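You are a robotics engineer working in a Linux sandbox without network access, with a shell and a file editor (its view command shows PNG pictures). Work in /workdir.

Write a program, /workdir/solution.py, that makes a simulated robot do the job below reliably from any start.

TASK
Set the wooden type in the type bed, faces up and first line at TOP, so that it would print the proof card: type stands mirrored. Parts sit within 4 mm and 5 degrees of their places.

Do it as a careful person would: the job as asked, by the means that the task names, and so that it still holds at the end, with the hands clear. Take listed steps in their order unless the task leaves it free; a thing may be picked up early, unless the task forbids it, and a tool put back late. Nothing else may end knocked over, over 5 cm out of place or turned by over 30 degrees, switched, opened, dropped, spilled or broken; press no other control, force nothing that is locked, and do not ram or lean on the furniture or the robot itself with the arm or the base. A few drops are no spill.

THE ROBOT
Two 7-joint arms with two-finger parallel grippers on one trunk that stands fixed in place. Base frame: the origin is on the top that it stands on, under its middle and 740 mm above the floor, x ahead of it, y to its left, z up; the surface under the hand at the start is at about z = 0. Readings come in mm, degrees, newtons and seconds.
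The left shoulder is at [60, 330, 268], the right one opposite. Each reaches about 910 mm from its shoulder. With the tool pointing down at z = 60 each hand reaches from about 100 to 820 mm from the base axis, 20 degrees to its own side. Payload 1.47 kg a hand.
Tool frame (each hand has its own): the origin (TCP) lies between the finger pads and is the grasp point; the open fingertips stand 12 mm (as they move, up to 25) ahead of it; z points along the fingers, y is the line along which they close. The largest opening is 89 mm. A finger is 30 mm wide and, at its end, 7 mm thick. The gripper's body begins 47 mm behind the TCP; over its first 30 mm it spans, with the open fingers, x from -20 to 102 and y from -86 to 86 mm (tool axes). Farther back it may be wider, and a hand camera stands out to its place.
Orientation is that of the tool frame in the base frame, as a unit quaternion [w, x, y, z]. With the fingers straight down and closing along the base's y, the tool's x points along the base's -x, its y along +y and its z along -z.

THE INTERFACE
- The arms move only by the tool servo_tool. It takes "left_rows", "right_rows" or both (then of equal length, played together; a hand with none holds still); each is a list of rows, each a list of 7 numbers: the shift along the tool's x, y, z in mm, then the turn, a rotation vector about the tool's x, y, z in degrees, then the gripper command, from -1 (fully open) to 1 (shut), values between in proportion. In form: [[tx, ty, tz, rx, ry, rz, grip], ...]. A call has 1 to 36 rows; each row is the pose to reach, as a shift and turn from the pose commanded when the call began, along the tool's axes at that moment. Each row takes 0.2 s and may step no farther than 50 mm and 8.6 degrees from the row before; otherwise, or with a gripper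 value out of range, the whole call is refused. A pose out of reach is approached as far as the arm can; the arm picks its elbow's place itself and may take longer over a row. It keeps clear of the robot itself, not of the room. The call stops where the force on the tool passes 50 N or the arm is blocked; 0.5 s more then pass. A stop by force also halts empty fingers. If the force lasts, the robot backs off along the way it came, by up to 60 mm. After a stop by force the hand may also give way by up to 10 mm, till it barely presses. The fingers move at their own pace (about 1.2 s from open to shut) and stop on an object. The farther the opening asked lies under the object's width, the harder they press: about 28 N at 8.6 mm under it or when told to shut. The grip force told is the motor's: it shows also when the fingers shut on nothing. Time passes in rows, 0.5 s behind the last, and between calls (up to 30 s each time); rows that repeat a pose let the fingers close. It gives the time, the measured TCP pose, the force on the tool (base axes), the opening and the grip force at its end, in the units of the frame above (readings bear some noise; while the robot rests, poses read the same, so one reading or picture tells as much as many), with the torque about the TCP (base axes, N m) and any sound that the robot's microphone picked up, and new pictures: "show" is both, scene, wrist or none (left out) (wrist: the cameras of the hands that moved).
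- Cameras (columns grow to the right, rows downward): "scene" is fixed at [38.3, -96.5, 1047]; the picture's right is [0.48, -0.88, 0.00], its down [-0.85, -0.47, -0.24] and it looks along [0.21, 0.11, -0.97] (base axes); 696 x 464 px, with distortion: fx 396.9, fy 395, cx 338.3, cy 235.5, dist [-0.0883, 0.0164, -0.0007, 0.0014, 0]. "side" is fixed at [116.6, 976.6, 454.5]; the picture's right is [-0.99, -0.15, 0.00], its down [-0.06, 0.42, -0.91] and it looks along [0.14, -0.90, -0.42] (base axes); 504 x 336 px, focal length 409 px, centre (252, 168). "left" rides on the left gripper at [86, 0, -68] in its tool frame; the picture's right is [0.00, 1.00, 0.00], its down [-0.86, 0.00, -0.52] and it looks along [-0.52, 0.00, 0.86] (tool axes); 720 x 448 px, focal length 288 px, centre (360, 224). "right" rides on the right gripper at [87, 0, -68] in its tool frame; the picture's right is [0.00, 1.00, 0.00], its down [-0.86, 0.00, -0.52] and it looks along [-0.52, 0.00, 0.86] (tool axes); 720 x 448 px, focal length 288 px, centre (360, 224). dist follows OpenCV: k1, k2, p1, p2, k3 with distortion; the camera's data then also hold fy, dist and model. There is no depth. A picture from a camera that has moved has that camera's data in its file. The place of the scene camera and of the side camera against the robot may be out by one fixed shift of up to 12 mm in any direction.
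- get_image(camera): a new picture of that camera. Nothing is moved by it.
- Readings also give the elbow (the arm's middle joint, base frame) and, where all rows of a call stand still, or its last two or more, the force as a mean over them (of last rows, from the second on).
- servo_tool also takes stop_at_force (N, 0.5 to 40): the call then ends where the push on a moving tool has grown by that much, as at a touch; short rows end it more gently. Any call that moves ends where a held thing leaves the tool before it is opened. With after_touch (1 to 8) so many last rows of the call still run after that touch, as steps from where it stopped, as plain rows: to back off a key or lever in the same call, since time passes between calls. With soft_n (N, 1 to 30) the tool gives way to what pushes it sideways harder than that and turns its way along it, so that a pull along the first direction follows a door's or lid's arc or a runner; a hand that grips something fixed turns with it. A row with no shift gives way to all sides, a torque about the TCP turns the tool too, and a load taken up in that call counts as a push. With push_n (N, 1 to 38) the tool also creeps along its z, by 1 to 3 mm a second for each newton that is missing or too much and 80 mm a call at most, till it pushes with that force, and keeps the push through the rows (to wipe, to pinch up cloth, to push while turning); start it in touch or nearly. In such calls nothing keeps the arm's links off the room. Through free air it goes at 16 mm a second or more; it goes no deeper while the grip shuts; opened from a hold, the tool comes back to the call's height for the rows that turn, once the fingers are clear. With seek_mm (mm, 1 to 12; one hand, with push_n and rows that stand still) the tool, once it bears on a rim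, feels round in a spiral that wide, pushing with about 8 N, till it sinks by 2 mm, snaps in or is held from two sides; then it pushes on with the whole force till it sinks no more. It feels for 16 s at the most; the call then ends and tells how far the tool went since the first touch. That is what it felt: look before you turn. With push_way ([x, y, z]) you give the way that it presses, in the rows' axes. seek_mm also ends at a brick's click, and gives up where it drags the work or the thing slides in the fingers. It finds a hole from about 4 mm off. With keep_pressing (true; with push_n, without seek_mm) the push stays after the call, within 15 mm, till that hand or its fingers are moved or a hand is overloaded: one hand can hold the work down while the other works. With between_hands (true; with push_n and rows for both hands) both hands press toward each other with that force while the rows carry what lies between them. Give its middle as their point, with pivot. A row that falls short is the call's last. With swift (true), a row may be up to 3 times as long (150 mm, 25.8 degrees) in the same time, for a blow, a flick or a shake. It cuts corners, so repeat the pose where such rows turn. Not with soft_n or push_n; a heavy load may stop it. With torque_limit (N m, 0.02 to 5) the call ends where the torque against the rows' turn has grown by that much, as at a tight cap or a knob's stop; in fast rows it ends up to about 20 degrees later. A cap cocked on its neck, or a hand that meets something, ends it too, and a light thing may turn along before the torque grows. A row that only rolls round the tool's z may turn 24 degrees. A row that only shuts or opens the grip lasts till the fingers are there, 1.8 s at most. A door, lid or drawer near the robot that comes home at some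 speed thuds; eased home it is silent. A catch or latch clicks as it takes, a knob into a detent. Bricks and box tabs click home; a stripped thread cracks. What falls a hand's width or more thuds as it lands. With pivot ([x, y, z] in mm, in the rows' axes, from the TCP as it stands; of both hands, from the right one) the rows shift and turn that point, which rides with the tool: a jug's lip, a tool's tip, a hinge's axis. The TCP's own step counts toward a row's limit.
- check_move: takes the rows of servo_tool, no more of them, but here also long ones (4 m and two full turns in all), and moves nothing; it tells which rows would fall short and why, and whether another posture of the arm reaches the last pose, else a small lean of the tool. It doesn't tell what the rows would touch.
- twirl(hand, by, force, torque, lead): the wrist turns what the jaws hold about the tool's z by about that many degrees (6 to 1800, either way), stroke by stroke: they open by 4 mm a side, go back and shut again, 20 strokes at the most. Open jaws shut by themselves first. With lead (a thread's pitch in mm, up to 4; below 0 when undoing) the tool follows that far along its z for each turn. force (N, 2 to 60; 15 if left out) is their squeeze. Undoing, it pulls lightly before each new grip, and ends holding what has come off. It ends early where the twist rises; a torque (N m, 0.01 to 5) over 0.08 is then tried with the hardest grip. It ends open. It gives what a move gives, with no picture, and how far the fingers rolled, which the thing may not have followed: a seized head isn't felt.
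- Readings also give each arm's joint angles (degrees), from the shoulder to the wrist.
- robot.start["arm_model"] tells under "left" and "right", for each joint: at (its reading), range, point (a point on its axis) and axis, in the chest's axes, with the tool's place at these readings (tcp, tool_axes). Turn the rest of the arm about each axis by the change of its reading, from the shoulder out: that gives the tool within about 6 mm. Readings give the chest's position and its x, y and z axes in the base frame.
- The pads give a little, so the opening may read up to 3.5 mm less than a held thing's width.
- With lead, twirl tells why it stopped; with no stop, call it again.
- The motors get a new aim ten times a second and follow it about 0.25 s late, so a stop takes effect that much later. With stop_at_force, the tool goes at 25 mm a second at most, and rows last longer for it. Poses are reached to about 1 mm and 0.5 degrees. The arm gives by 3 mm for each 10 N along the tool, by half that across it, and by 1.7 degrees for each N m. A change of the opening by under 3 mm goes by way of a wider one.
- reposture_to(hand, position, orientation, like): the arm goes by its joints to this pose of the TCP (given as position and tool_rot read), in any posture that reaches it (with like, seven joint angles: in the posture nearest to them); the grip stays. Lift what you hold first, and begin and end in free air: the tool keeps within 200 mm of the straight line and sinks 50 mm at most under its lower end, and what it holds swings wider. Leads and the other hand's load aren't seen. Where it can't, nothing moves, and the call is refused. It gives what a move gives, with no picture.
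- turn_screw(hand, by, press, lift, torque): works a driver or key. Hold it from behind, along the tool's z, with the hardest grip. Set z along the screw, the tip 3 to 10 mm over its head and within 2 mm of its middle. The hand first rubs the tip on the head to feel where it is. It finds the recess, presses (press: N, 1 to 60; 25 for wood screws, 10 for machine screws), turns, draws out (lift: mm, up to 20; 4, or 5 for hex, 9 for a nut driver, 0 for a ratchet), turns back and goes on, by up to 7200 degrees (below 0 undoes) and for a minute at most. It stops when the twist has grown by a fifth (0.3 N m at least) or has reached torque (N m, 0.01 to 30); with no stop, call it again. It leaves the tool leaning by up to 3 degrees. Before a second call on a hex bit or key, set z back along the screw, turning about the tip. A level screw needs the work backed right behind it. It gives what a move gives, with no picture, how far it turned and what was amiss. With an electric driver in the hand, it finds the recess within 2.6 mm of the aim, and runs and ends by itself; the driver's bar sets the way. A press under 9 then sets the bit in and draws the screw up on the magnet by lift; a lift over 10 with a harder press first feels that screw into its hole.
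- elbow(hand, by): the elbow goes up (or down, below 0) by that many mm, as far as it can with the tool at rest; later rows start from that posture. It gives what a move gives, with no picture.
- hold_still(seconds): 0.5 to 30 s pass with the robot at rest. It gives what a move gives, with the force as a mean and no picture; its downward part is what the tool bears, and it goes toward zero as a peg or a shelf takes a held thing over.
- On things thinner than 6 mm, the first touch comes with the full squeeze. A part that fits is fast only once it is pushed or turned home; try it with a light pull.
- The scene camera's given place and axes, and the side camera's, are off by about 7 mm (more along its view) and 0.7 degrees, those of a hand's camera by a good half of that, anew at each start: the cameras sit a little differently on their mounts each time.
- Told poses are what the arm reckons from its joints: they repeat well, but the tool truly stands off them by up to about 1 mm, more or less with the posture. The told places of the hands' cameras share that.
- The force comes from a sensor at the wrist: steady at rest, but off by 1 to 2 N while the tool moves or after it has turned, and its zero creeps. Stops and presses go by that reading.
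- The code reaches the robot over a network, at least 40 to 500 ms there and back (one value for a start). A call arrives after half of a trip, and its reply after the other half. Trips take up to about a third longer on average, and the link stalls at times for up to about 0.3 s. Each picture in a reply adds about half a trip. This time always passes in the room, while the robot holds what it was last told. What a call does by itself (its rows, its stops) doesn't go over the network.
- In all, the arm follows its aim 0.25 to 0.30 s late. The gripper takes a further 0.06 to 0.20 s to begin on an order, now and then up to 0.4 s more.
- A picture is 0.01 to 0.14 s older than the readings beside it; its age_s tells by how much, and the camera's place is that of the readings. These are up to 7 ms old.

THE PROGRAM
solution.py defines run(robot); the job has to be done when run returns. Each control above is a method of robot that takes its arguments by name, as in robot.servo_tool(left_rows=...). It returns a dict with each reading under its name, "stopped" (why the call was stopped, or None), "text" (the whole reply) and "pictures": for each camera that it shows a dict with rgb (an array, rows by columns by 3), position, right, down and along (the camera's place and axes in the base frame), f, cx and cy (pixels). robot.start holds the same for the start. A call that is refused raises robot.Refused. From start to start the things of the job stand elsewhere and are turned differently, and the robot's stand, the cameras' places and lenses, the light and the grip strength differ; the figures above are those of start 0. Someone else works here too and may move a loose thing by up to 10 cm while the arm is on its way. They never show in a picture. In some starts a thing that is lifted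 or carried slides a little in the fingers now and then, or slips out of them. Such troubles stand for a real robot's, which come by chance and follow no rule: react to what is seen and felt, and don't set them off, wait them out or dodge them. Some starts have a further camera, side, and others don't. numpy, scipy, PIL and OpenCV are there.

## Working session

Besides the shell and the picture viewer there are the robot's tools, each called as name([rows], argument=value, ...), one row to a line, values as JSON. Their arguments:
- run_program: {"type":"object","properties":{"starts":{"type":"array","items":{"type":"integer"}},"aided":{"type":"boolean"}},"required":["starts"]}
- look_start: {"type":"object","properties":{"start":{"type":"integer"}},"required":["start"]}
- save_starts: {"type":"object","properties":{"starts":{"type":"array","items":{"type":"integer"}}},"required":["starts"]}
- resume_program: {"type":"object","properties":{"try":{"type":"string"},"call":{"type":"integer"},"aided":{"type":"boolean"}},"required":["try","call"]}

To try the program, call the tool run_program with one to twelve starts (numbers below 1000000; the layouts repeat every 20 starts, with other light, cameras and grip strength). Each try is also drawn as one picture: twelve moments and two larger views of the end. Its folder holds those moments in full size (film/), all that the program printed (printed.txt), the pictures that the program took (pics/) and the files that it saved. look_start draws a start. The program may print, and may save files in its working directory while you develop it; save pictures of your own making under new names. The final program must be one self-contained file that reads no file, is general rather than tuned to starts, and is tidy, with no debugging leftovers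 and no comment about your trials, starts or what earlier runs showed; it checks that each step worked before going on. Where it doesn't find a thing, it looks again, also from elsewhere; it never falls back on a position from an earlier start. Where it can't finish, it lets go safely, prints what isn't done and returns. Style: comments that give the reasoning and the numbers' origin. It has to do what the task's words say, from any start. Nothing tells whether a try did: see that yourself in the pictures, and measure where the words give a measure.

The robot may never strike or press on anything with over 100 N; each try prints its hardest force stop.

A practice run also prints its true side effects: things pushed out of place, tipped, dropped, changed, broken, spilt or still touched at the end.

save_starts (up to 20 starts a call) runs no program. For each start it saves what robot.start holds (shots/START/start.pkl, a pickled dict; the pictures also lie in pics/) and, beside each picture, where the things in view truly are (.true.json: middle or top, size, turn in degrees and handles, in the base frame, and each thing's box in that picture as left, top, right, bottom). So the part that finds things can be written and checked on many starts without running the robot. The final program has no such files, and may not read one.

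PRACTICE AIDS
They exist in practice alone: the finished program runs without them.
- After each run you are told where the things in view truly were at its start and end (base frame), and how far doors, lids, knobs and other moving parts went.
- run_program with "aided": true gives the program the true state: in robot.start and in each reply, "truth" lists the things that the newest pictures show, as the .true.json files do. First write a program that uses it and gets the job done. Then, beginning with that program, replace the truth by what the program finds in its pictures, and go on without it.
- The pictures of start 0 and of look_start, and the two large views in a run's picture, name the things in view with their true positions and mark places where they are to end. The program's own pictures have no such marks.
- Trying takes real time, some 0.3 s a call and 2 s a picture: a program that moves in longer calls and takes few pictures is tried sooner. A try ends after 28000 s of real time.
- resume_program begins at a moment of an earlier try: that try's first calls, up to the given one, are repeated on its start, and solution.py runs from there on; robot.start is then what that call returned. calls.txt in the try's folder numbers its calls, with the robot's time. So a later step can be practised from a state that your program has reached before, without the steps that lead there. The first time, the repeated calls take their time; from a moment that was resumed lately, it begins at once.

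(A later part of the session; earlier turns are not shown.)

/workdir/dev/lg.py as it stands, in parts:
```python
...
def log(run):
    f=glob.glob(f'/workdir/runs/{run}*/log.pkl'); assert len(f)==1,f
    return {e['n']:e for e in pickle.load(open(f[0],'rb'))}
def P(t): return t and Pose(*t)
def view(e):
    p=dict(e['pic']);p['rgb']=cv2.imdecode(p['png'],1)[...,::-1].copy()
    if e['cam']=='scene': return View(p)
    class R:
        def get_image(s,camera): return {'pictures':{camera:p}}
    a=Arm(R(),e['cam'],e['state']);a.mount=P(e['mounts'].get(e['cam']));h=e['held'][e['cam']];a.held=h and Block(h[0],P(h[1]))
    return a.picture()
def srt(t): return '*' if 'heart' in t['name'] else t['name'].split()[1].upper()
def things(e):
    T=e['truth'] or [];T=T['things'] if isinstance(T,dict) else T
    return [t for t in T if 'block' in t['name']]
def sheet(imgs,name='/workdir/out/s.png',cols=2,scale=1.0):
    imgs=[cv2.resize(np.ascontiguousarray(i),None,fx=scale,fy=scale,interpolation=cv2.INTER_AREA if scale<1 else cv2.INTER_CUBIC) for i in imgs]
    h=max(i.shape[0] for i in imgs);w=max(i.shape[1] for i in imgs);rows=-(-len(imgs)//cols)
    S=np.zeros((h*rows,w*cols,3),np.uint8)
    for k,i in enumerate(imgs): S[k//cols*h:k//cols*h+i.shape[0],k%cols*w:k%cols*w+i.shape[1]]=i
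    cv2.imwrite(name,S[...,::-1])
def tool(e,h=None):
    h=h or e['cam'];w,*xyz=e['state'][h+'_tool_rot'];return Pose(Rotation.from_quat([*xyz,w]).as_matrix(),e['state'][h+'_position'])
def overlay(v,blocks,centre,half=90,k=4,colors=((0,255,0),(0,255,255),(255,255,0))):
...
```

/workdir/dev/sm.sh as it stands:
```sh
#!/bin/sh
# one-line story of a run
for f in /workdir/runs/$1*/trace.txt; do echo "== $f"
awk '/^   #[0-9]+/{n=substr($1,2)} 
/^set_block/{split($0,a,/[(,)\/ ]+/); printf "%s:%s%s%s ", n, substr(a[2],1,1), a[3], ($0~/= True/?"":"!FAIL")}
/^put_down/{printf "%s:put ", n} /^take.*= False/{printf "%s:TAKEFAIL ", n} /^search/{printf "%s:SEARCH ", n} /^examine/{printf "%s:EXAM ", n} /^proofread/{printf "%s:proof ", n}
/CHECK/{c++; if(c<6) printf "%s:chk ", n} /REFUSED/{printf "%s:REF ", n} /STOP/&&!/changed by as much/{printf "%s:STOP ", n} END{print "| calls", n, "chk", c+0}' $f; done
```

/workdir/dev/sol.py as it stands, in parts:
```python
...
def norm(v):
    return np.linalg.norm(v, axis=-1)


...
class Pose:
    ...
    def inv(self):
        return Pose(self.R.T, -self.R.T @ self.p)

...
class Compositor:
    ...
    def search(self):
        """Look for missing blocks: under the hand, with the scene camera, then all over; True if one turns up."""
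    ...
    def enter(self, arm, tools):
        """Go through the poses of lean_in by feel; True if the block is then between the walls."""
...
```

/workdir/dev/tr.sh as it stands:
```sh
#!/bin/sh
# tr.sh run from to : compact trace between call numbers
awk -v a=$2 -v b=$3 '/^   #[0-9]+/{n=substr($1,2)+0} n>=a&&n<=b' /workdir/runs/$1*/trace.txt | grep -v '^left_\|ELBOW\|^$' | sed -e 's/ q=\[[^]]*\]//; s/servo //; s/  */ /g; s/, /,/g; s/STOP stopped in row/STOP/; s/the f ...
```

run_program(starts=[20,21,22,23,25,26,28,29,30,31], aided=true)

```text
start 20: the program ran to its end; ended at 773 s after 413 calls; force stops 0; side effects: none; picture: runs/010_start20/film.png
truly, at the start (base frame, mm): letter c type block middle [114.0, -95.0, 12.0], turned 162.0 degrees; letter r type block middle [552.0, 415.0, 12.0], turned -176.0 degrees; letter a type block middle [264.0, -257.0, 12.0], turned -93.0 degrees; letter f type block middle [385.0, -190.0, 12.0], turned -124.0 degrees; letter t type block middle [435.0, 397.0, 12.0], turned 105.0 degrees; letter w type block middle [378.0, 329.0, 12.0], turned 9.0 degrees; letter i type block middle [135.0, 40.0, 12.0], turned -116.0 degrees; letter t type block middle [497.0, -134.0, 12.0], turned 158.0 degrees; letter h type block middle [428.0, 489.0, 12.0], turned 172.0 degrees; heart type block middle [175.0, 388.0, 12.0], turned 106.0 degrees; letter h type block middle [536.0, 15.0, 12.0], turned 78.0 degrees; letter e type block middle [204.0, 315.0, 12.0], turned 52.0 degrees; letter a type block middle [290.0, 336.0, 12.0], turned -36.0 degrees; letter r type block middle [114.0, 500.0, 12.0], turned 97.0 degrees; letter t type block middle [162.0, -270.0, 12.0], turned 96.0 degrees; proof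 card middle [625.0, 210.0, 107.0], turned -90.0 degrees
truly, at the end (base frame, mm): letter c type block middle [389.0, 69.0, 18.0], turned -90.0 degrees; letter r type block middle [389.0, 101.0, 18.0], turned -90.0 degrees; letter a type block middle [269.0, 128.0, 18.0], turned -90.0 degrees; letter f type block middle [389.0, 166.0, 18.0], turned -90.0 degrees; letter t type block middle [269.0, 193.0, 18.0], turned -90.0 degrees; letter w type block middle [329.0, 72.0, 18.0], turned -90.0 degrees; letter i type block middle [329.0, 104.0, 18.0], turned -90.0 degrees; letter t type block middle [389.0, 193.0, 18.0], turned -90.0 degrees; letter h type block middle [269.0, 68.0, 18.0], turned -90.0 degrees; heart type block middle [329.0, 192.0, 18.0], turned -90.0 degrees; letter h type block middle [329.0, 156.0, 18.0], turned -90.0 degrees; letter e type block middle [269.0, 98.0, 18.0], turned -90.0 degrees; letter a type block middle [389.0, 135.0, 18.0], turned -90.0 degrees; letter r type block middle [269.0, 163.0, 18.0], turned -90.0 degrees; letter t type block middle [329.0, 126.0, 18.0], turned -90.0 degrees
The proof reads: CRAFT / WITH(heart) / HEART
All lines are set and proofread.
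EVAL worst 1.5 mm 0.3 deg 
real 962 s; BED (329.8, 129.9, -89.74)

start 21: the program ran to its end; ended at 703 s after 395 calls; force stops 0; side effects: none; picture: runs/010_start21/film.png
truly, at the start (base frame, mm): letter c type block middle [250.0, -144.0, 12.0], turned 63.0 degrees; letter r type block middle [170.0, 477.0, 12.0], turned -79.0 degrees; letter a type block middle [462.0, -88.0, 12.0], turned 40.0 degrees; letter f type block middle [353.0, -64.0, 12.0], turned 95.0 degrees; letter t type block middle [366.0, 342.0, 12.0], turned -71.0 degrees; letter w type block middle [218.0, 318.0, 12.0], turned -152.0 degrees; letter i type block middle [185.0, 21.0, 12.0], turned -102.0 degrees; letter t type block middle [95.0, -195.0, 12.0], turned 17.0 degrees; letter h type block middle [419.0, 287.0, 12.0], turned -180.0 degrees; heart type block middle [430.0, 478.0, 12.0], turned -174.0 degrees; letter h type block middle [139.0, -74.0, 12.0], turned 119.0 degrees; letter e type block middle [153.0, 148.0, 12.0], turned 124.0 degrees; letter a type block middle [353.0, 492.0, 12.0], turned 66.0 degrees; letter r type block middle [515.0, 414.0, 12.0], turned -160.0 degrees; letter t type block middle [259.0, -284.0, 12.0], turned -43.0 degrees; proof card middle [599.0, 131.0, 107.0], turned -92.0 degrees
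truly, at the end (base frame, mm): letter c type block middle [389.0, 69.0, 18.0], turned -90.0 degrees; letter r type block middle [269.0, 163.0, 18.0], turned -90.0 degrees; letter a type block middle [269.0, 129.0, 18.0], turned -90.0 degrees; letter f type block middle [389.0, 166.0, 18.0], turned -90.0 degrees; letter t type block middle [389.0, 193.0, 18.0], turned -90.0 degrees; letter w type block middle [329.0, 73.0, 18.0], turned -90.0 degrees; letter i type block middle [329.0, 104.0, 18.0], turned -90.0 degrees; letter t type block middle [329.0, 126.0, 18.0], turned -90.0 degrees; letter h type block middle [329.0, 156.0, 18.0], turned -90.0 degrees; heart type block middle [329.0, 192.0, 18.0], turned -90.0 degrees; letter h type block middle [269.0, 68.0, 18.0], turned -90.0 degrees; letter e type block middle [269.0, 98.0, 18.0], turned -90.0 degrees; letter a type block middle [389.0, 135.0, 18.0], turned -90.0 degrees; letter r type block middle [389.0, 101.0, 18.0], turned -90.0 degrees; letter t type block middle [269.0, 193.0, 18.0], turned -90.0 degrees
The proof reads: CRAFT / WITH(heart) / HEART
All lines are set and proofread.
EVAL worst 1.0 mm 0.1 deg 
real 890 s; BED (328.9, 129.7, -90.12)

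start 22: the program ran to its end; ended at 893 s after 469 calls; force stops 0; side effects: none; picture: runs/010_start22/film.png
truly, at the start (base frame, mm): letter c type block middle [151.0, -189.0, 12.0], turned -42.0 degrees; letter r type block middle [146.0, 97.0, 12.0], turned 15.0 degrees; letter a type block middle [386.0, -429.0, 12.0], turned -27.0 degrees; letter f type block middle [225.0, -171.0, 12.0], turned 8.0 degrees; letter t type block middle [476.0, -189.0, 12.0], turned -54.0 degrees; letter w type block middle [391.0, 220.0, 12.0], turned 70.0 degrees; letter i type block middle [311.0, -178.0, 12.0], turned 123.0 degrees; letter t type block middle [156.0, -109.0, 12.0], turned -82.0 degrees; letter h type block middle [294.0, 210.0, 12.0], turned 121.0 degrees; heart type block middle [339.0, 333.0, 12.0], turned 52.0 degrees; letter h type block middle [354.0, -253.0, 12.0], turned -36.0 degrees; letter e type block middle [376.0, 156.0, 12.0], turned -5.0 degrees; letter a type block middle [470.0, 160.0, 12.0], turned -141.0 degrees; letter r type block middle [460.0, 288.0, 12.0], turned 125.0 degrees; letter t type block middle [386.0, -166.0, 12.0], turned -67.0 degrees; proof card middle [616.0, -45.0, 107.0], turned -91.0 degrees
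truly, at the end (base frame, mm): letter c type block middle [389.0, -81.0, 18.0], turned -90.0 degrees; letter r type block middle [269.0, 13.0, 18.0], turned -90.0 degrees; letter a type block middle [269.0, -20.0, 18.0], turned -90.0 degrees; letter f type block middle [389.0, 16.0, 18.0], turned -90.0 degrees; letter t type block middle [269.0, 43.0, 18.0], turned -90.0 degrees; letter w type block middle [329.0, -78.0, 18.0], turned -90.0 degrees; letter i type block middle [329.0, -46.0, 18.0], turned 90.0 degrees; letter t type block middle [389.0, 43.0, 18.0], turned -90.0 degrees; letter h type block middle [269.0, -82.0, 18.0], turned -90.0 degrees; heart type block middle [329.0, 42.0, 18.0], turned -90.0 degrees; letter h type block middle [329.0, 6.0, 18.0], turned -90.0 degrees; letter e type block middle [269.0, -52.0, 18.0], turned -90.0 degrees; letter a type block middle [389.0, -16.0, 18.0], turned -90.0 degrees; letter r type block middle [389.0, -49.0, 18.0], turned -90.0 degrees; letter t type block middle [329.0, -24.0, 18.0], turned -90.0 degrees
The proof reads: CRAFT / WITH(heart) / HEART
The E has slipped out of the fingers.
The C has slipped out of the fingers.
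The C has slipped out of the fingers.
All lines are set and proofread.
EVAL worst 1.7 mm 0.1 deg 
real 1048 s; BED (329.8, -20.6, -90.1)

start 23: the program ran to its end; ended at 775 s after 422 calls; force stops 0; side effects: none; picture: runs/010_start23/film.png
truly, at the start (base frame, mm): letter c type block middle [302.0, -182.0, 12.0], turned 28.0 degrees; letter r type block middle [402.0, 436.0, 12.0], turned 165.0 degrees; letter a type block middle [239.0, -261.0, 12.0], turned 119.0 degrees; letter f type block middle [270.0, -38.0, 12.0], turned 55.0 degrees; letter t type block middle [493.0, 222.0, 12.0], turned 36.0 degrees; letter w type block middle [243.0, 503.0, 12.0], turned 104.0 degrees; letter i type block middle [298.0, -333.0, 12.0], turned -34.0 degrees; letter t type block middle [43.0, -103.0, 12.0], turned -28.0 degrees; letter h type block middle [218.0, 300.0, 12.0], turned 105.0 degrees; heart type block middle [166.0, 173.0, 12.0], turned -163.0 degrees; letter h type block middle [506.0, -238.0, 12.0], turned -40.0 degrees; letter e type block middle [498.0, 331.0, 12.0], turned 74.0 degrees; letter a type block middle [334.0, 317.0, 12.0], turned -8.0 degrees; letter r type block middle [605.0, 316.0, 12.0], turned -163.0 degrees; letter t type block middle [402.0, -82.0, 12.0], turned -19.0 degrees; proof card middle [575.0, 15.0, 107.0], turned -88.0 degrees
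truly, at the end (base frame, mm): letter c type block middle [389.0, 69.0, 18.0], turned -90.0 degrees; letter r type block middle [389.0, 101.0, 18.0], turned -90.0 degrees; letter a type block middle [269.0, 129.0, 18.0], turned -90.0 degrees; letter f type block middle [389.0, 166.0, 18.0], turned -90.0 degrees; letter t type block middle [329.0, 126.0, 18.0], turned -90.0 degrees; letter w type block middle [329.0, 73.0, 18.0], turned -90.0 degrees; letter i type block middle [329.0, 104.0, 18.0], turned -90.0 degrees; letter t type block middle [269.0, 193.0, 18.0], turned -90.0 degrees; letter h type block middle [329.0, 156.0, 18.0], turned -90.0 degrees; heart type block middle [329.0, 192.0, 18.0], turned -90.0 degrees; letter h type block middle [269.0, 68.0, 18.0], turned -90.0 degrees; letter e type block middle [269.0, 98.0, 18.0], turned -90.0 degrees; letter a type block middle [389.0, 134.0, 18.0], turned -90.0 degrees; letter r type block middle [269.0, 163.0, 18.0], turned -90.0 degrees; letter t type block middle [389.0, 193.0, 18.0], turned -90.0 degrees
The proof reads: CRAFT / WITH(heart) / HEART
The R has slipped out of the fingers.
The (heart) has slipped out of the fingers.
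The W has slipped out of the fingers.
All lines are set and proofread.
EVAL worst 1.2 mm 0.1 deg 
real 954 s; BED (328.9, 130.3, -90.12)

start 25: the program ran to its end; ended at 666 s after 374 calls; force stops 0; side effects: none; picture: runs/010_start25/film.png
truly, at the start (base frame, mm): letter c type block middle [384.0, 180.0, 12.0], turned 173.0 degrees; letter r type block middle [429.0, 296.0, 12.0], turned 35.0 degrees; letter a type block middle [435.0, -170.0, 12.0], turned -169.0 degrees; letter f type block middle [564.0, -256.0, 12.0], turned 70.0 degrees; letter t type block middle [479.0, 194.0, 12.0], turned 126.0 degrees; letter w type block middle [334.0, 326.0, 12.0], turned 135.0 degrees; letter i type block middle [166.0, -80.0, 12.0], turned -44.0 degrees; letter t type block middle [122.0, -236.0, 12.0], turned -49.0 degrees; letter h type block middle [516.0, 407.0, 12.0], turned 19.0 degrees; heart type block middle [289.0, 196.0, 12.0], turned 91.0 degrees; letter h type block middle [248.0, -217.0, 12.0], turned -37.0 degrees; letter e type block middle [210.0, 204.0, 12.0], turned -84.0 degrees; letter a type block middle [346.0, 402.0, 12.0], turned -3.0 degrees; letter r type block middle [83.0, 59.0, 12.0], turned 41.0 degrees; letter t type block middle [491.0, 17.0, 12.0], turned -121.0 degrees; proof card middle [621.0, 70.0, 107.0], turned -87.0 degrees
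truly, at the end (base frame, mm): letter c type block middle [389.0, -31.0, 18.0], turned -90.0 degrees; letter r type block middle [269.0, 63.0, 18.0], turned -90.0 degrees; letter a type block middle [269.0, 30.0, 18.0], turned -90.0 degrees; letter f type block middle [389.0, 66.0, 18.0], turned -90.0 degrees; letter t type block middle [329.0, 26.0, 18.0], turned -90.0 degrees; letter w type block middle [329.0, -27.0, 18.0], turned -90.0 degrees; letter i type block middle [329.0, 4.0, 18.0], turned -90.0 degrees; letter t type block middle [269.0, 93.0, 18.0], turned -90.0 degrees; letter h type block middle [329.0, 56.0, 18.0], turned -90.0 degrees; heart type block middle [329.0, 92.0, 18.0], turned -90.0 degrees; letter h type block middle [269.0, -32.0, 18.0], turned -90.0 degrees; letter e type block middle [269.0, -2.0, 18.0], turned -90.0 degrees; letter a type block middle [389.0, 36.0, 18.0], turned -90.0 degrees; letter r type block middle [389.0, 1.0, 18.0], turned -90.0 degrees; letter t type block middle [389.0, 93.0, 18.0], turned -90.0 degrees
The proof reads: CRAFT / WITH(heart) / HEART
The H has slipped out of the fingers.
All lines are set and proofread.
EVAL worst 1.4 mm 0.3 deg 
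real 854 s; BED (328.7, 30.6, -90.32)

start 26: the program ran to its end; ended at 694 s after 401 calls; force stops 0; side effects: none; picture: runs/010_start26/film.png
truly, at the start (base frame, mm): letter c type block middle [543.0, -367.0, 12.0], turned 82.0 degrees; letter r type block middle [166.0, -164.0, 12.0], turned 62.0 degrees; letter a type block middle [172.0, -530.0, 12.0], turned 11.0 degrees; letter f type block middle [409.0, -295.0, 12.0], turned -62.0 degrees; letter t type block middle [115.0, 161.0, 12.0], turned -92.0 degrees; letter w type block middle [368.0, 178.0, 12.0], turned 170.0 degrees; letter i type block middle [303.0, -576.0, 12.0], turned -113.0 degrees; letter t type block middle [179.0, -358.0, 12.0], turned -47.0 degrees; letter h type block middle [192.0, 166.0, 12.0], turned -154.0 degrees; heart type block middle [354.0, 15.0, 12.0], turned 8.0 degrees; letter h type block middle [190.0, -238.0, 12.0], turned -89.0 degrees; letter e type block middle [227.0, 46.0, 12.0], turned 87.0 degrees; letter a type block middle [143.0, 87.0, 12.0], turned -127.0 degrees; letter r type block middle [157.0, -64.0, 12.0], turned 54.0 degrees; letter t type block middle [310.0, -456.0, 12.0], turned 61.0 degrees; proof card middle [603.0, -125.0, 107.0], turned -97.0 degrees
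truly, at the end (base frame, mm): letter c type block middle [389.0, -231.0, 18.0], turned -90.0 degrees; letter r type block middle [269.0, -137.0, 18.0], turned -90.0 degrees; letter a type block middle [269.0, -171.0, 18.0], turned -90.0 degrees; letter f type block middle [389.0, -134.0, 18.0], turned -90.0 degrees; letter t type block middle [269.0, -107.0, 18.0], turned -90.0 degrees; letter w type block middle [329.0, -227.0, 18.0], turned -90.0 degrees; letter i type block middle [329.0, -196.0, 18.0], turned -90.0 degrees; letter t type block middle [329.0, -174.0, 18.0], turned -90.0 degrees; letter h type block middle [329.0, -144.0, 18.0], turned -90.0 degrees; heart type block middle [329.0, -108.0, 18.0], turned -90.0 degrees; letter h type block middle [269.0, -232.0, 18.0], turned -90.0 degrees; letter e type block middle [269.0, -202.0, 18.0], turned -90.0 degrees; letter a type block middle [389.0, -165.0, 18.0], turned -90.0 degrees; letter r type block middle [389.0, -199.0, 18.0], turned -90.0 degrees; letter t type block middle [389.0, -107.0, 18.0], turned -90.0 degrees
The proof reads: CRAFT / WITH(heart) / HEART
All lines are set and proofread.
EVAL worst 1.0 mm 0.1 deg 
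real 857 s; BED (328.5, -169.9, -89.9)

start 28: the program ran to its end; ended at 712 s after 420 calls; force stops 0; side effects: none; picture: runs/010_start28/film.png
truly, at the start (base frame, mm): letter c type block middle [400.0, 248.0, 12.0], turned -89.0 degrees; letter r type block middle [311.0, 325.0, 12.0], turned 15.0 degrees; letter a type block middle [271.0, -123.0, 12.0], turned 12.0 degrees; letter f type block middle [398.0, -244.0, 12.0], turned -157.0 degrees; letter t type block middle [387.0, -62.0, 12.0], turned 120.0 degrees; letter w type block middle [159.0, 272.0, 12.0], turned -40.0 degrees; letter i type block middle [238.0, -216.0, 12.0], turned -39.0 degrees; letter t type block middle [200.0, -45.0, 12.0], turned -165.0 degrees; letter h type block middle [432.0, 479.0, 12.0], turned 114.0 degrees; heart type block middle [465.0, 342.0, 12.0], turned 177.0 degrees; letter h type block middle [112.0, -30.0, 12.0], turned 102.0 degrees; letter e type block middle [395.0, 403.0, 12.0], turned 84.0 degrees; letter a type block middle [519.0, 213.0, 12.0], turned -170.0 degrees; letter r type block middle [160.0, 50.0, 12.0], turned -137.0 degrees; letter t type block middle [321.0, -232.0, 12.0], turned -177.0 degrees; proof card middle [572.0, -14.0, 107.0], turned -101.0 degrees
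truly, at the end (base frame, mm): letter c type block middle [389.0, 19.0, 18.0], turned -90.0 degrees; letter r type block middle [389.0, 51.0, 18.0], turned -90.0 degrees; letter a type block middle [269.0, 80.0, 18.0], turned -90.0 degrees; letter f type block middle [389.0, 116.0, 18.0], turned -90.0 degrees; letter t type block middle [389.0, 143.0, 18.0], turned -90.0 degrees; letter w type block middle [329.0, 23.0, 18.0], turned -90.0 degrees; letter i type block middle [329.0, 54.0, 18.0], turned -90.0 degrees; letter t type block middle [269.0, 143.0, 18.0], turned -90.0 degrees; letter h type block middle [269.0, 18.0, 18.0], turned -90.0 degrees; heart type block middle [329.0, 142.0, 18.0], turned -90.0 degrees; letter h type block middle [329.0, 106.0, 18.0], turned -90.0 degrees; letter e type block middle [269.0, 48.0, 18.0], turned -90.0 degrees; letter a type block middle [389.0, 84.0, 18.0], turned -90.0 degrees; letter r type block middle [269.0, 113.0, 18.0], turned -90.0 degrees; letter t type block middle [329.0, 76.0, 18.0], turned -90.0 degrees
The proof reads: CRAFT / WITH(heart) / HEART
All lines are set and proofread.
EVAL worst 1.6 mm 0.3 deg 
real 898 s; BED (329.6, 79.3, -90.32)

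start 29: the program ran to its end; ended at 699 s after 376 calls; force stops 0; side effects: none; picture: runs/010_start29/film.png
truly, at the start (base frame, mm): letter c type block middle [263.0, -21.0, 12.0], turned 94.0 degrees; letter r type block middle [346.0, 137.0, 12.0], turned -147.0 degrees; letter a type block middle [313.0, -410.0, 12.0], turned -99.0 degrees; letter f type block middle [332.0, -344.0, 12.0], turned 19.0 degrees; letter t type block middle [462.0, -136.0, 12.0], turned -96.0 degrees; letter w type block middle [339.0, 48.0, 12.0], turned 9.0 degrees; letter i type block middle [203.0, -321.0, 12.0], turned 127.0 degrees; letter t type block middle [153.0, -394.0, 12.0], turned -127.0 degrees; letter h type block middle [346.0, -13.0, 12.0], turned 110.0 degrees; heart type block middle [269.0, 85.0, 12.0], turned 38.0 degrees; letter h type block middle [574.0, -421.0, 12.0], turned 117.0 degrees; letter e type block middle [484.0, -9.0, 12.0], turned 126.0 degrees; letter a type block middle [478.0, 164.0, 12.0], turned 130.0 degrees; letter r type block middle [580.0, 16.0, 12.0], turned -43.0 degrees; letter t type block middle [310.0, -552.0, 12.0], turned -145.0 degrees; proof card middle [594.0, -199.0, 107.0], turned -90.0 degrees
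truly, at the end (base frame, mm): letter c type block middle [389.0, -231.0, 18.0], turned -90.0 degrees; letter r type block middle [389.0, -199.0, 18.0], turned -90.0 degrees; letter a type block middle [389.0, -165.0, 18.0], turned -90.0 degrees; letter f type block middle [389.0, -134.0, 18.0], turned -90.0 degrees; letter t type block middle [269.0, -107.0, 18.0], turned -90.0 degrees; letter w type block middle [329.0, -227.0, 18.0], turned -90.0 degrees; letter i type block middle [329.0, -196.0, 18.0], turned 90.0 degrees; letter t type block middle [329.0, -174.0, 18.0], turned -90.0 degrees; letter h type block middle [269.0, -232.0, 18.0], turned -90.0 degrees; heart type block middle [329.0, -108.0, 18.0], turned -90.0 degrees; letter h type block middle [329.0, -144.0, 18.0], turned -90.0 degrees; letter e type block middle [269.0, -202.0, 18.0], turned -90.0 degrees; letter a type block middle [269.0, -172.0, 18.0], turned -90.0 degrees; letter r type block middle [269.0, -137.0, 18.0], turned -90.0 degrees; letter t type block middle [389.0, -107.0, 18.0], turned -90.0 degrees
The proof reads: CRAFT / WITH(heart) / HEART
All lines are set and proofread.
EVAL worst 1.3 mm 0.0 deg 
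real 862 s; BED (329.1, -170.5, -89.99)

start 30: the program ran to its end; ended at 679 s after 379 calls; force stops 0; side effects: none; picture: runs/010_start30/film.png
truly, at the start (base frame, mm): letter c type block middle [306.0, -93.0, 12.0], turned -82.0 degrees; letter r type block middle [162.0, 100.0, 12.0], turned 108.0 degrees; letter a type block middle [373.0, -94.0, 12.0], turned -99.0 degrees; letter f type block middle [435.0, -170.0, 12.0], turned -79.0 degrees; letter t type block middle [482.0, 445.0, 12.0], turned 8.0 degrees; letter w type block middle [173.0, 462.0, 12.0], turned 117.0 degrees; letter i type block middle [226.0, -70.0, 12.0], turned 107.0 degrees; letter t type block middle [279.0, -232.0, 12.0], turned -102.0 degrees; letter h type block middle [194.0, 295.0, 12.0], turned 87.0 degrees; heart type block middle [551.0, 334.0, 12.0], turned 99.0 degrees; letter h type block middle [344.0, -337.0, 12.0], turned 106.0 degrees; letter e type block middle [173.0, 44.0, 12.0], turned -86.0 degrees; letter a type block middle [412.0, 306.0, 12.0], turned 173.0 degrees; letter r type block middle [221.0, 216.0, 12.0], turned -11.0 degrees; letter t type block middle [277.0, -345.0, 12.0], turned -101.0 degrees; proof card middle [607.0, 131.0, 107.0], turned -89.0 degrees
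truly, at the end (base frame, mm): letter c type block middle [389.0, 19.0, 18.0], turned -90.0 degrees; letter r type block middle [389.0, 51.0, 18.0], turned -90.0 degrees; letter a type block middle [389.0, 85.0, 18.0], turned -90.0 degrees; letter f type block middle [389.0, 116.0, 18.0], turned -90.0 degrees; letter t type block middle [269.0, 143.0, 18.0], turned -90.0 degrees; letter w type block middle [329.0, 22.0, 18.0], turned -90.0 degrees; letter i type block middle [329.0, 54.0, 18.0], turned 90.0 degrees; letter t type block middle [389.0, 143.0, 18.0], turned -90.0 degrees; letter h type block middle [329.0, 106.0, 18.0], turned -90.0 degrees; heart type block middle [329.0, 142.0, 18.0], turned -90.0 degrees; letter h type block middle [269.0, 18.0, 18.0], turned -90.0 degrees; letter e type block middle [269.0, 48.0, 18.0], turned -90.0 degrees; letter a type block middle [269.0, 78.0, 18.0], turned -90.0 degrees; letter r type block middle [269.0, 113.0, 18.0], turned -90.0 degrees; letter t type block middle [329.0, 76.0, 18.0], turned -90.0 degrees
The proof reads: CRAFT / WITH(heart) / HEART
All lines are set and proofread.
EVAL worst 1.7 mm 0.0 deg 
real 846 s; BED (330.0, 79.4, -90.03)

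start 31: the program ran to its end; ended at 803 s after 374 calls; force stops 0; side effects: none; picture: runs/010_start31/film.png
truly, at the start (base frame, mm): letter c type block middle [507.0, -212.0, 12.0], turned 58.0 degrees; letter r type block middle [160.0, 111.0, 12.0], turned 30.0 degrees; letter a type block middle [261.0, -357.0, 12.0], turned -81.0 degrees; letter f type block middle [386.0, -124.0, 12.0], turned 30.0 degrees; letter t type block middle [379.0, 180.0, 12.0], turned 117.0 degrees; letter w type block middle [318.0, 248.0, 12.0], turned 90.0 degrees; letter i type block middle [58.0, -170.0, 12.0], turned 140.0 degrees; letter t type block middle [289.0, -244.0, 12.0], turned -37.0 degrees; letter h type block middle [175.0, 203.0, 12.0], turned -134.0 degrees; heart type block middle [198.0, 386.0, 12.0], turned -168.0 degrees; letter h type block middle [321.0, -153.0, 12.0], turned 41.0 degrees; letter e type block middle [148.0, 49.0, 12.0], turned -132.0 degrees; letter a type block middle [324.0, 455.0, 12.0], turned 67.0 degrees; letter r type block middle [248.0, 200.0, 12.0], turned 10.0 degrees; letter t type block middle [127.0, -27.0, 12.0], turned -16.0 degrees; proof card middle [571.0, 88.0, 107.0], turned -77.0 degrees
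truly, at the end (base frame, mm): letter c type block middle [389.0, -31.0, 18.0], turned -90.0 degrees; letter r type block middle [269.0, 63.0, 18.0], turned -90.0 degrees; letter a type block middle [269.0, 29.0, 18.0], turned -90.0 degrees; letter f type block middle [389.0, 66.0, 18.0], turned -90.0 degrees; letter t type block middle [329.0, 26.0, 18.0], turned -90.0 degrees; letter w type block middle [329.0, -27.0, 18.0], turned -90.0 degrees; letter i type block middle [329.0, 4.0, 18.0], turned -90.0 degrees; letter t type block middle [269.0, 93.0, 18.0], turned -90.0 degrees; letter h type block middle [329.0, 56.0, 18.0], turned -90.0 degrees; heart type block middle [329.0, 92.0, 18.0], turned -90.0 degrees; letter h type block middle [269.0, -32.0, 18.0], turned -90.0 degrees; letter e type block middle [269.0, -2.0, 18.0], turned -90.0 degrees; letter a type block middle [389.0, 35.0, 18.0], turned -90.0 degrees; letter r type block middle [389.0, 1.0, 18.0], turned -90.0 degrees; letter t type block middle [389.0, 93.0, 18.0], turned -90.0 degrees
The proof reads: CRAFT / WITH(heart) / HEART
All lines are set and proofread.
EVAL worst 0.9 mm 0.0 deg 
real 967 s; BED (329.3, 29.9, -90.01)
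```

```bash
cd /workdir; cp -r src src_010; dev/sm.sh 010 | sed -E 's/[0-9]+:[lr][A-Z*] //g; s/[0-9]+:put //g' | paste - - | sed 's/.*runs.//; s/.trace.txt//'; grep -h "^examine\|NOROUTE" runs/010*/trace.txt | cut -c1-170; grep -c "enter.*False" runs/010*/trace.txt | tr '\n' ' ' | sed 's/runs.010_//g; s/.trace.txt//g'
python - <<'E'
import re,glob,numpy as np
F=[]
for f in sorted(glob.glob('/workdir/runs/010*/trace.txt')):
    for l in open(f):
        m=re.search(r'F=\[([^\]]*)\]',l)
        if m: F.append((np.linalg.norm(eval(m[1])),f[18:25],l[:90]))
for x in sorted(F)[-5:]: print(x)
D=[]
for f in sorted(glob.glob('/workdir/runs/010*/trace.txt')):
    for l in open(f):
        m=re.search(r'sight_held.* = (\w+) (.) d (\[[^\]]*\]) (\[[^\]]*\]) s (\S+)',l)
        if m: D.append((round(float(np.linalg.norm(eval(m[3]))),1),f[18:25],m[1],m[2],m[3],m[4],m[5]))
print(len(D),min(d[-1] for d in D),[d for d in D if d[2]!='True'])
for d in sorted(D)[-10:]: print(*d)
E
```

```text
010_start20	83:EXAM 83:SEARCH 340:rI!FAIL 343:SEARCH 407:proof | calls 412 chk 0
010_start21	294:SEARCH 391:proof | calls 394 chk 0
010_start22	119:STOP 120:lE!FAIL 132:EXAM 132:SEARCH 233:proof 233:rI!FAIL 343:STOP 344:TAKEFAIL 350:SEARCH 360:STOP 361:lC!FAIL 375:EXAM 375:SEARCH 397:EXAM 464:proof | calls 468 chk 0
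010_start23	202:STOP 203:lR!FAIL 206:SEARCH 232:STOP 238:SEARCH 353:STOP 353:TAKEFAIL 356:SEARCH 417:proof | calls 421 chk 0
010_start25	244:STOP 245:lH!FAIL 248:SEARCH 369:proof | calls 373 chk 0
010_start26	137:EXAM 137:TAKEFAIL 396:proof | calls 400 chk 0
010_start28	333:proof 333:lI!FAIL 348:EXAM 377:lI!FAIL 380:SEARCH 415:proof | calls 419 chk 0
010_start29	370:proof | calls 375 chk 0
010_start30	374:proof | calls 378 chk 0
010_start31	369:proof | calls 373 chk 0
examine([173.8 116.9  14. ]) = None [2.3s] -> I[171.6 106.1  10.7]@41.2g0.7s0.68
examine([296.3  -8.6  14. ]) = None [2.4s] -> E[297.7 -18.   24.6]@-77.8g0.7s0.72
   NOROUTE ([ 169.2 -141.5   90. ]@-39.6, [ 176.9 -174.9  190.7]@-77.0) 89.0 -7.6
examine([ 255.  -179.8   14. ]) = None [2.2s] -> C[ 258.5 -179.1   16.5]@-121.5up[-1. -0.  0.]g0.7s0.83
   NOROUTE ([ 144.7 -137.6  115. ]@173.1, [ 175.2 -164.9  115. ]@-76.9) 89.0 -8.1
   NOROUTE ([ 144.7 -137.6  115. ]@173.1, [ 185.4 -208.8  150. ]@-76.9) 89.0 -27.3
   NOROUTE ([ 144.7 -137.6  115. ]@173.1, [ 194.4 -247.7  230. ]@-76.9) 89.0 -56.9
examine([ 169.5 -140.6   16.5]) = None [2.1s] -> C[ 170.3 -141.3   16.5]@6.3up[-1.  0.  0.]g0.7s0.79
examine([ 408.8 -294.7   10.6]) = None [2.2s] -> F[ 409.1 -295.    10.7]@-61.1g0.7s0.74
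examine([ 309.8 -100.2   10.6]) = None [2.3s] -> I[ 310.  -100.3    6.5]@82.7up[ 1.  -0.   0.1]g0.7s0.86
   NOROUTE ([122.4 623.4 290. ]@78.0, [579.2  18.2  72.3]@47.3) 88.4 -5.2
   NOROUTE ([455.4 278.8 293. ]@180.0, [122.4 623.4 290. ]@78.0) 89.0 147.9
start20:0 start21:0 start22:0 start23:1 start25:0 start26:1 start28:3 start29:0 start30:0 start31:0 (np.float64(5.9169248769948055), 'start21', '   #46 elbow r n=0 t=74.8 [255.3, -97.0, 250.6] F=[2.4, 3.0, 4.5] w=88.7/0.0 q=[32, -43, 1')
(np.float64(6.114736298484179), 'start21', '   #45 servo r n=13 t=73.5 [255.5, -97.5, 250.8] F=[2.5, 3.3, 4.5] w=88.7/0.1 q=[4, -52, 3')
(np.float64(6.181423784210237), 'start23', '   #86 servo r n=5 t=156.3 [389.5, 162.1, 41.8] F=[-1.0, -6.0, 1.1] w=36.7/28.1 q=[56, 37,')
(np.float64(6.563535632568776), 'start21', '   #42 servo r n=13 t=70.0 [462.8, -364.8, 250.5] F=[2.8, 3.2, 5.0] w=88.7/0.0 q=[-36, -22')
(np.float64(6.697014260101288), 'start26', '   #298 servo l n=13 t=517.8 [329.2, -227.1, 48.5] F=[-4.1, 1.0, 5.2] w=36.9/27.8 q=[61, 4')Traceback (most recent call last):
  File "<stdin>", line 13, in <module>
ValueError: min() iterable argument is empty
```

```bash
cd /workdir; grep -h "^sight_held" runs/010*/trace.txt | python -c "
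import sys,re,numpy as np
D=[]
for l in sys.stdin:
    m=re.search(r'= (\w+) \S+ (.) d (\[[^\]]*\]) (\[[^\]]*\]) s (\S+)',l)
    D.append((round(float(np.linalg.norm(eval(m[3]))),1),m[1],m[2],m[3],m[4],m[5]))
print(len(D),sorted(d[-1]+d[2] for d in D)[:12],[d for d in D if d[1]!='True'])
for d in sorted(D)[-8:]: print(*d)
print([d[3:] for d in D if d[2]=='I'])
"; dev/tr.sh 010_start20 328 343 150 | grep -v "^choose\|^take\|pic"; echo; dev/tr.sh 010_start28 312 330 150 | grep -v "^choose\|^take\|pic\|^observe"
```

```text
161 ['0.898R', '0.910E', '0.913I', '0.918I', '0.921A', '0.921I', '0.923I', '0.924R', '0.924R', '0.926I', '0.928A', '0.936A'] [(0.0, 'False', 'E', '[0.0, 0.0, 0.0]', '[0.0, 0.0, 0.0]', '1.000')]
3.2 True H [-0.63, 0.18, 3.1] [-0.0, 2.0, 0.1] 0.964
3.2 True I [-2.27, -0.13, -2.32] [-0.0, -17.2, -0.0] 0.956
3.2 True I [-2.81, -0.25, -1.51] [-0.0, -6.2, -0.0] 0.957
3.3 True I [2.24, 0.18, 2.39] [-0.0, 14.8, 0.0] 0.947
4.0 True I [3.89, -0.17, 0.89] [0.0, 20.8, -0.0] 0.954
5.1 True I [4.75, -0.74, 1.66] [0.0, 24.4, -0.0] 0.957
5.4 True I [4.18, -0.83, 3.39] [-0.0, 22.8, 0.0] 0.913
6.6 True I [6.52, -0.14, 1.08] [-0.1, 24.8, 0.0] 0.970
[('[-0.06, 0.3, -0.05]', '[0.1, -2.2, -0.1]', '0.918'), ('[-0.22, 1.09, -0.23]', '[-0.0, -2.0, 0.1]', '0.921'), ('[6.52, -0.14, 1.08]', '[-0.1, 24.8, 0.0]', '0.970'), ('[-1.85, -0.49, -1.65]', '[-0.0, -1.8, 0.0]', '0.963'), ('[-2.17, 0.13, 0.11]', '[0.0, -5.9, 0.0]', '0.959'), ('[-0.52, 0.09, -0.43]', '[-0.1, -2.6, 0.2]', '0.954'), ('[2.24, 0.18, 2.39]', '[-0.0, 14.8, 0.0]', '0.947'), ('[-2.27, -0.13, -2.32]', '[-0.0, -17.2, -0.0]', '0.956'), ('[3.89, -0.17, 0.89]', '[0.0, 20.8, -0.0]', '0.954'), ('[-2.81, -0.25, -1.51]', '[-0.0, -6.2, -0.0]', '0.957'), ('[-0.51, -0.18, -0.53]', '[0.0, -14.6, -0.1]', '0.941'), ('[-0.5, 0.45, -0.51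]', '[-0.0, -1.9, 0.1]', '0.926'), ('[4.75, -0.74, 1.66]', '[0.0, 24.4, -0.0]', '0.957'), ('[-1.25, -0.25, -1.18]', '[-0.0, -0.6, -0.0]', '0.959'), ('[0.14, -0.02, 0.17]', '[0.0, -0.4, -0.0]', '0.938'), ('[4.18, -0.83, 3.39]', '[-0.0, 22.8, 0.0]', '0.913'), ('[-0.07, -0.22, -0.07]', '[0.0, -1.5, 0.0]', '0.923'), ('[0.03, 0.1, 0.02]', '[0.1, -2.7, -0.2]', '0.966'), ('[-1.02, 0.7, -0.84]', '[0.0, -1.8, 0.0]', '0.941')]
 #328 r n=11 t=612.8 [163.1,99.1,34.0] F=[-0.2,-0.1,0.2] w=48.7/0.0 
 #329 r n=4 t=614.8 [163.1,99.1,34.1] F=[-0.5,0.0,0.2] w=36.7/22.6 
 #330 r n=5 t=616.5 [163.3,99.1,76.4] F=[0.0,-0.2,-0.3] w=36.7/22.9 
 #332 r n=8 t=619.1 [330.3,90.4,72.0] F=[-0.1,0.0,0.3] w=36.7/23.3 
sight_held(right,view) = True I d [-0.06,0.3,-0.05] [0.1,-2.2,-0.1] s 0.918
observe(view) = (F[389.6 166.4 17. ]@-89.8g0.4s0.99,R[269.8 162.9 17.1]@-89.6g0.4s0.98,H[329.7 156.6 17. ]@-89.8g0.4s0.98,A[389.8 135.2 17. ]@-89.7g0.
 #334 r n=12 t=622.8 [325.9,89.8,45.5] F=[0.2,-0.1,-0.3] w=36.7/23.1 
 #335 r n=13 t=626.1 [329.4,89.3,41.4] F=[-1.2,0.6,0.1] w=36.7/22.9 
enter(right) = True 
 #336 r n=6 t=628.2 [329.5,93.4,40.8] F=[-0.9,-1.3,0.1] w=36.7/23.3 STOP 6 : force
 #337 r n=5 t=629.7 [329.5,93.5,40.2] F=[-0.3,-1.0,0.5] w=36.7/22.6 STOP 4 : force
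put_in(right,I/L1/-1,[330. 129.6 -0.4]@-89.7,0) = True 
 #338 r n=4 t=631.7 [329.5,93.5,40.2] F=[0.0,-0.1,0.0] w=44.0/0.1 
 #339 r n=5 t=633.4 [329.7,93.3,82.1] F=[-0.1,0.0,-0.1] w=44.0/0.1 
observe(view) = (F[389.6 166.4 17.2]@-89.7g0.5s0.98,R[269.8 162.8 17.4]@-89.6g0.5s0.97,H[329.8 156.6 17.3]@-89.7g0.5s0.98,A[389.8 135.3 17.2]@-89.6g0.
set_block(right,I/L1/-1) = False 
 #342 r n=6 t=636.0 [347.8,122.2,190.9] F=[0.0,0.0,-0.5] w=88.8/0.1 
observe(view) = (T[389. 193.1 16.1]@-89.7g0.8s0.98,F[389.2 166.1 16.1]@-89.5g0.8s0.98,*[329.2 191.7 16.1]@-89.7g0.9s0.99,A[389.2 135. 16.1]@-89.4g0.9s
strays(view) = () 
search() = True 

 #313 l n=3 t=539.0 [328.9,35.9,71.6] F=[-0.2,0.0,0.0] w=36.8/27.5 
sight_held(left,view) = True I d [-1.25,-0.25,-1.18] [-0.0,-0.6,-0.0] s 0.959
 #315 l n=13 t=541.0 [331.6,35.4,59.6] F=[0.2,0.2,-0.1] w=36.8/28.2 STOP 6 : force
enter(left) = False 
put_in(left,I/L1/-1,[329.7 80.1 -0.4]@-90.0,1) = False 
 #316 l n=4 t=542.3 [331.1,36.0,74.4] F=[0.4,0.2,-0.2] w=36.8/28.1 
 #318 l n=3 t=543.6 [327.4,33.6,71.7] F=[0.5,0.3,-0.3] w=36.8/27.5 
sight_held(left,view) = True I d [0.14,-0.02,0.17] [0.0,-0.4,-0.0] s 0.938
 #320 l n=12 t=545.5 [324.1,34.0,58.3] F=[0.0,-0.2,-0.2] w=36.8/27.5 STOP 6 : force
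enter(left) = False 
put_in(left,I/L1/-1,[329.7 80.4 -0.2]@-90.0,2) = False 
 #321 l n=4 t=546.9 [323.9,34.8,71.9] F=[-0.2,-0.1,-0.1] w=36.8/27.6 
 #323 l n=6 t=548.7 [304.2,-115.3,74.5] F=[0.2,-0.1,-0.2] w=36.8/28.4 
 #324 elbow l n=0 t=549.7 [305.1,-115.2,75.1] F=[-0.4,-0.3,0.1] w=36.8/27.7 
 #325 l n=16 t=553.6 [305.2,-115.8,30.5] F=[0.5,0.1,0.5] w=36.8/27.9 STOP 16 : force
 #326 l n=4 t=555.4 [305.3,-115.8,30.5] F=[0.4,0.2,-0.1] w=48.6/0.0 
 #327 l n=5 t=557.0 [305.3,-115.0,72.3] F=[0.7,-0.2,-0.2] w=48.6/0.1 
put_down(left,[0. 0. 1.]) = None 
 #329 l n=10 t=559.6 [330.7,107.3,95.4] F=[0.5,-0.1,0.2] w=89.0/0.1 
```

```bash
cd /workdir; dev/tr.sh 010_start28 298 313 150 | grep -v "^choose\|pic\|^observe"; echo; dev/tr.sh 010_start22 203 222 130 | grep -v "^choose\|pic\|^observe\|^enter"; cd dev; python - <<'E'
from lg import *
ims=[]
for run in ('010_start28','010_start22'):
  L=log(run)
  for n,e in L.items():
    if e['cam']!='scene' and e['held'][e['cam']] and e['held'][e['cam']][0]=='I':
        t=[t for t in things(e) if srt(t)=='I']
        tl=tool(e);v=view(e)
        print(run,n,t and (tl.inv(t[0]['centre']),t[0].get('tilt')), 'tool lean %.1f'%np.degrees(np.arccos(-tl.R[2,2])),P(e['held'][e['cam']][1]).p)
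        ims.append(cv2.putText(overlay(v,[],tl((0,0,20)),90,2),f'{run[-2:]}#{n}',(5,25),0,0.8,(0,0,255),2))
sheet(ims[:8],cols=4)
E
```

```text
take_stock(view) = None card mid [579.8 -9.8 0. ]@-99.5 missing [] n 15
 #300 l n=36 t=519.2 [439.6,-43.9,116.8] F=[-0.3,0.6,-0.6] w=48.3/0.0 
 #301 l n=9 t=521.6 [242.2,-226.4,78.9] F=[0.2,0.1,0.0] w=48.3/0.1 
 #302 elbow l n=0 t=522.8 [242.7,-225.5,79.0] F=[0.2,0.4,0.0] w=48.3/0.1 
 #304 l n=11 t=525.9 [245.5,-223.9,36.9] F=[-0.1,0.2,-0.2] w=48.3/0.2 
 #305 l n=4 t=527.8 [245.5,-223.9,37.0] F=[-0.1,-0.1,-0.1] w=36.8/27.7 
 #306 l n=5 t=529.4 [245.4,-223.4,79.0] F=[-0.2,-0.3,-0.1] w=36.8/27.9 
take(Grip(left I[ 239.4 -216.4 10.6]@-39.0g0.7s0.94 tool [ 247.6 -223. 34.4]@-39.0 open 49.0 -> I/L1/-1)) = True 
 #308 l n=10 t=532.1 [327.3,39.6,76.3] F=[-0.2,-0.4,-0.1] w=36.8/28.0 
sight_held(left,view) = True I d [4.75,-0.74,1.66] [0.0,24.4,-0.0] s 0.957
 #310 l n=18 t=536.2 [322.9,31.1,55.4] F=[-0.2,-0.9,0.1] w=36.8/28.0 STOP 16 : force
enter(left) = False 
put_in(left,I/L1/-1,[329.5 79.6 -0.3]@-89.9,0) = False 
 #311 l n=5 t=537.8 [323.3,32.9,76.8] F=[0.2,-0.1,-0.3] w=36.8/27.9 
 #313 l n=3 t=539.0 [328.9,35.9,71.6] F=[-0.2,0.0,0.0] w=36.8/27.5 

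 #204 r n=21 t=385.1 [317.0,-186.2,76.0] F=[0.8,0.1,-0.5] w=48.8/0.1 
 #205 elbow r n=0 t=386.1 [317.0,-186.0,76.0] F=[0.8,0.2,-0.5] w=48.8/0.0 
 #207 r n=11 t=389.4 [317.1,-186.0,33.6] F=[0.0,0.0,0.1] w=48.8/0.1 
 #208 r n=4 t=391.6 [317.4,-185.9,33.8] F=[0.2,0.1,0.2] w=36.8/28.5 
 #209 r n=5 t=393.4 [316.9,-186.0,75.8] F=[0.3,0.1,-0.2] w=36.8/27.6 
take(Grip(right I[ 311.7 -177.6 10.7]@-58.2g0.7s0.95 tool [ 317.2 -186.5 34.4]@-58.2 open 49.0 -> I/L1/-1)) = True 
 #211 r n=6 t=395.6 [329.5,-59.6,71.3] F=[-0.6,0.9,0.3] w=36.8/28.0 
sight_held(right,view) = True I d [6.52,-0.14,1.08] [-0.1,24.8,0.0] s 0.970
put_in(right,I/L1/-1,[329.8 -19.4 0.1]@-90.5,0) = False 
 #213 r n=2 t=397.3 [329.4,-59.8,73.4] F=[-0.5,0.6,0.6] w=36.8/28.3 
 #215 r n=6 t=399.5 [330.1,-63.1,69.4] F=[-0.8,0.6,-0.2] w=36.8/27.9 
sight_held(right,view) = True I d [-1.85,-0.49,-1.65] [-0.0,-1.8,0.0] s 0.963
put_in(right,I/L1/-1,[329.7 -19.1 0.1]@-90.3,1) = False 
 #217 r n=2 t=401.0 [328.9,-63.2,71.2] F=[-0.6,0.8,-0.1] w=36.8/28.0 
 #219 r n=2 t=402.4 [329.0,-63.2,67.0] F=[-0.4,0.2,-0.2] w=36.8/27.8 
sight_held(right,view) = True I d [-2.17,0.13,0.11] [0.0,-5.9,0.0] s 0.959
put_in(right,I/L1/-1,[329.6 -19.1 0.1]@-90.3,2) = False 
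 #221 r n=2 t=404.0 [329.3,-63.1,69.2] F=[-0.8,0.6,-0.2] w=36.8/28.1 
010_start28 309 (array([-10.48,  -0.64,  25.27]), 0) tool lean 0.2 [-9.52 -0.   26.32]
010_start28 314 (array([-12.05,   0.03,  24.69]), 29) tool lean 24.2 [-4.77 -0.74 27.99]
010_start28 319 (array([-12.61,  -0.64,  24.74]), 29) tool lean 23.4 [-6.02 -0.99 26.81]
010_start28 369 (array([-9.71, -1.08, 23.56]), 0) tool lean 0.3 [-10.58   0.    24.19]
010_start22 212 (array([-9.44,  0.46, 22.37]), 0) tool lean 0.5 [-10.03   0.    23.19]
010_start22 216 (array([-9.54,  0.18, 22.48]), 25) tool lean 24.8 [-3.5  -0.14 24.26]
010_start22 220 (array([-9.06,  0.19, 22.42]), 23) tool lean 23.3 [-5.35 -0.63 22.61]
010_start22 243 (array([ 9.54, -0.22, 22.93]), 0) tool lean 0.4 [10.02 -0.   24.06]
```

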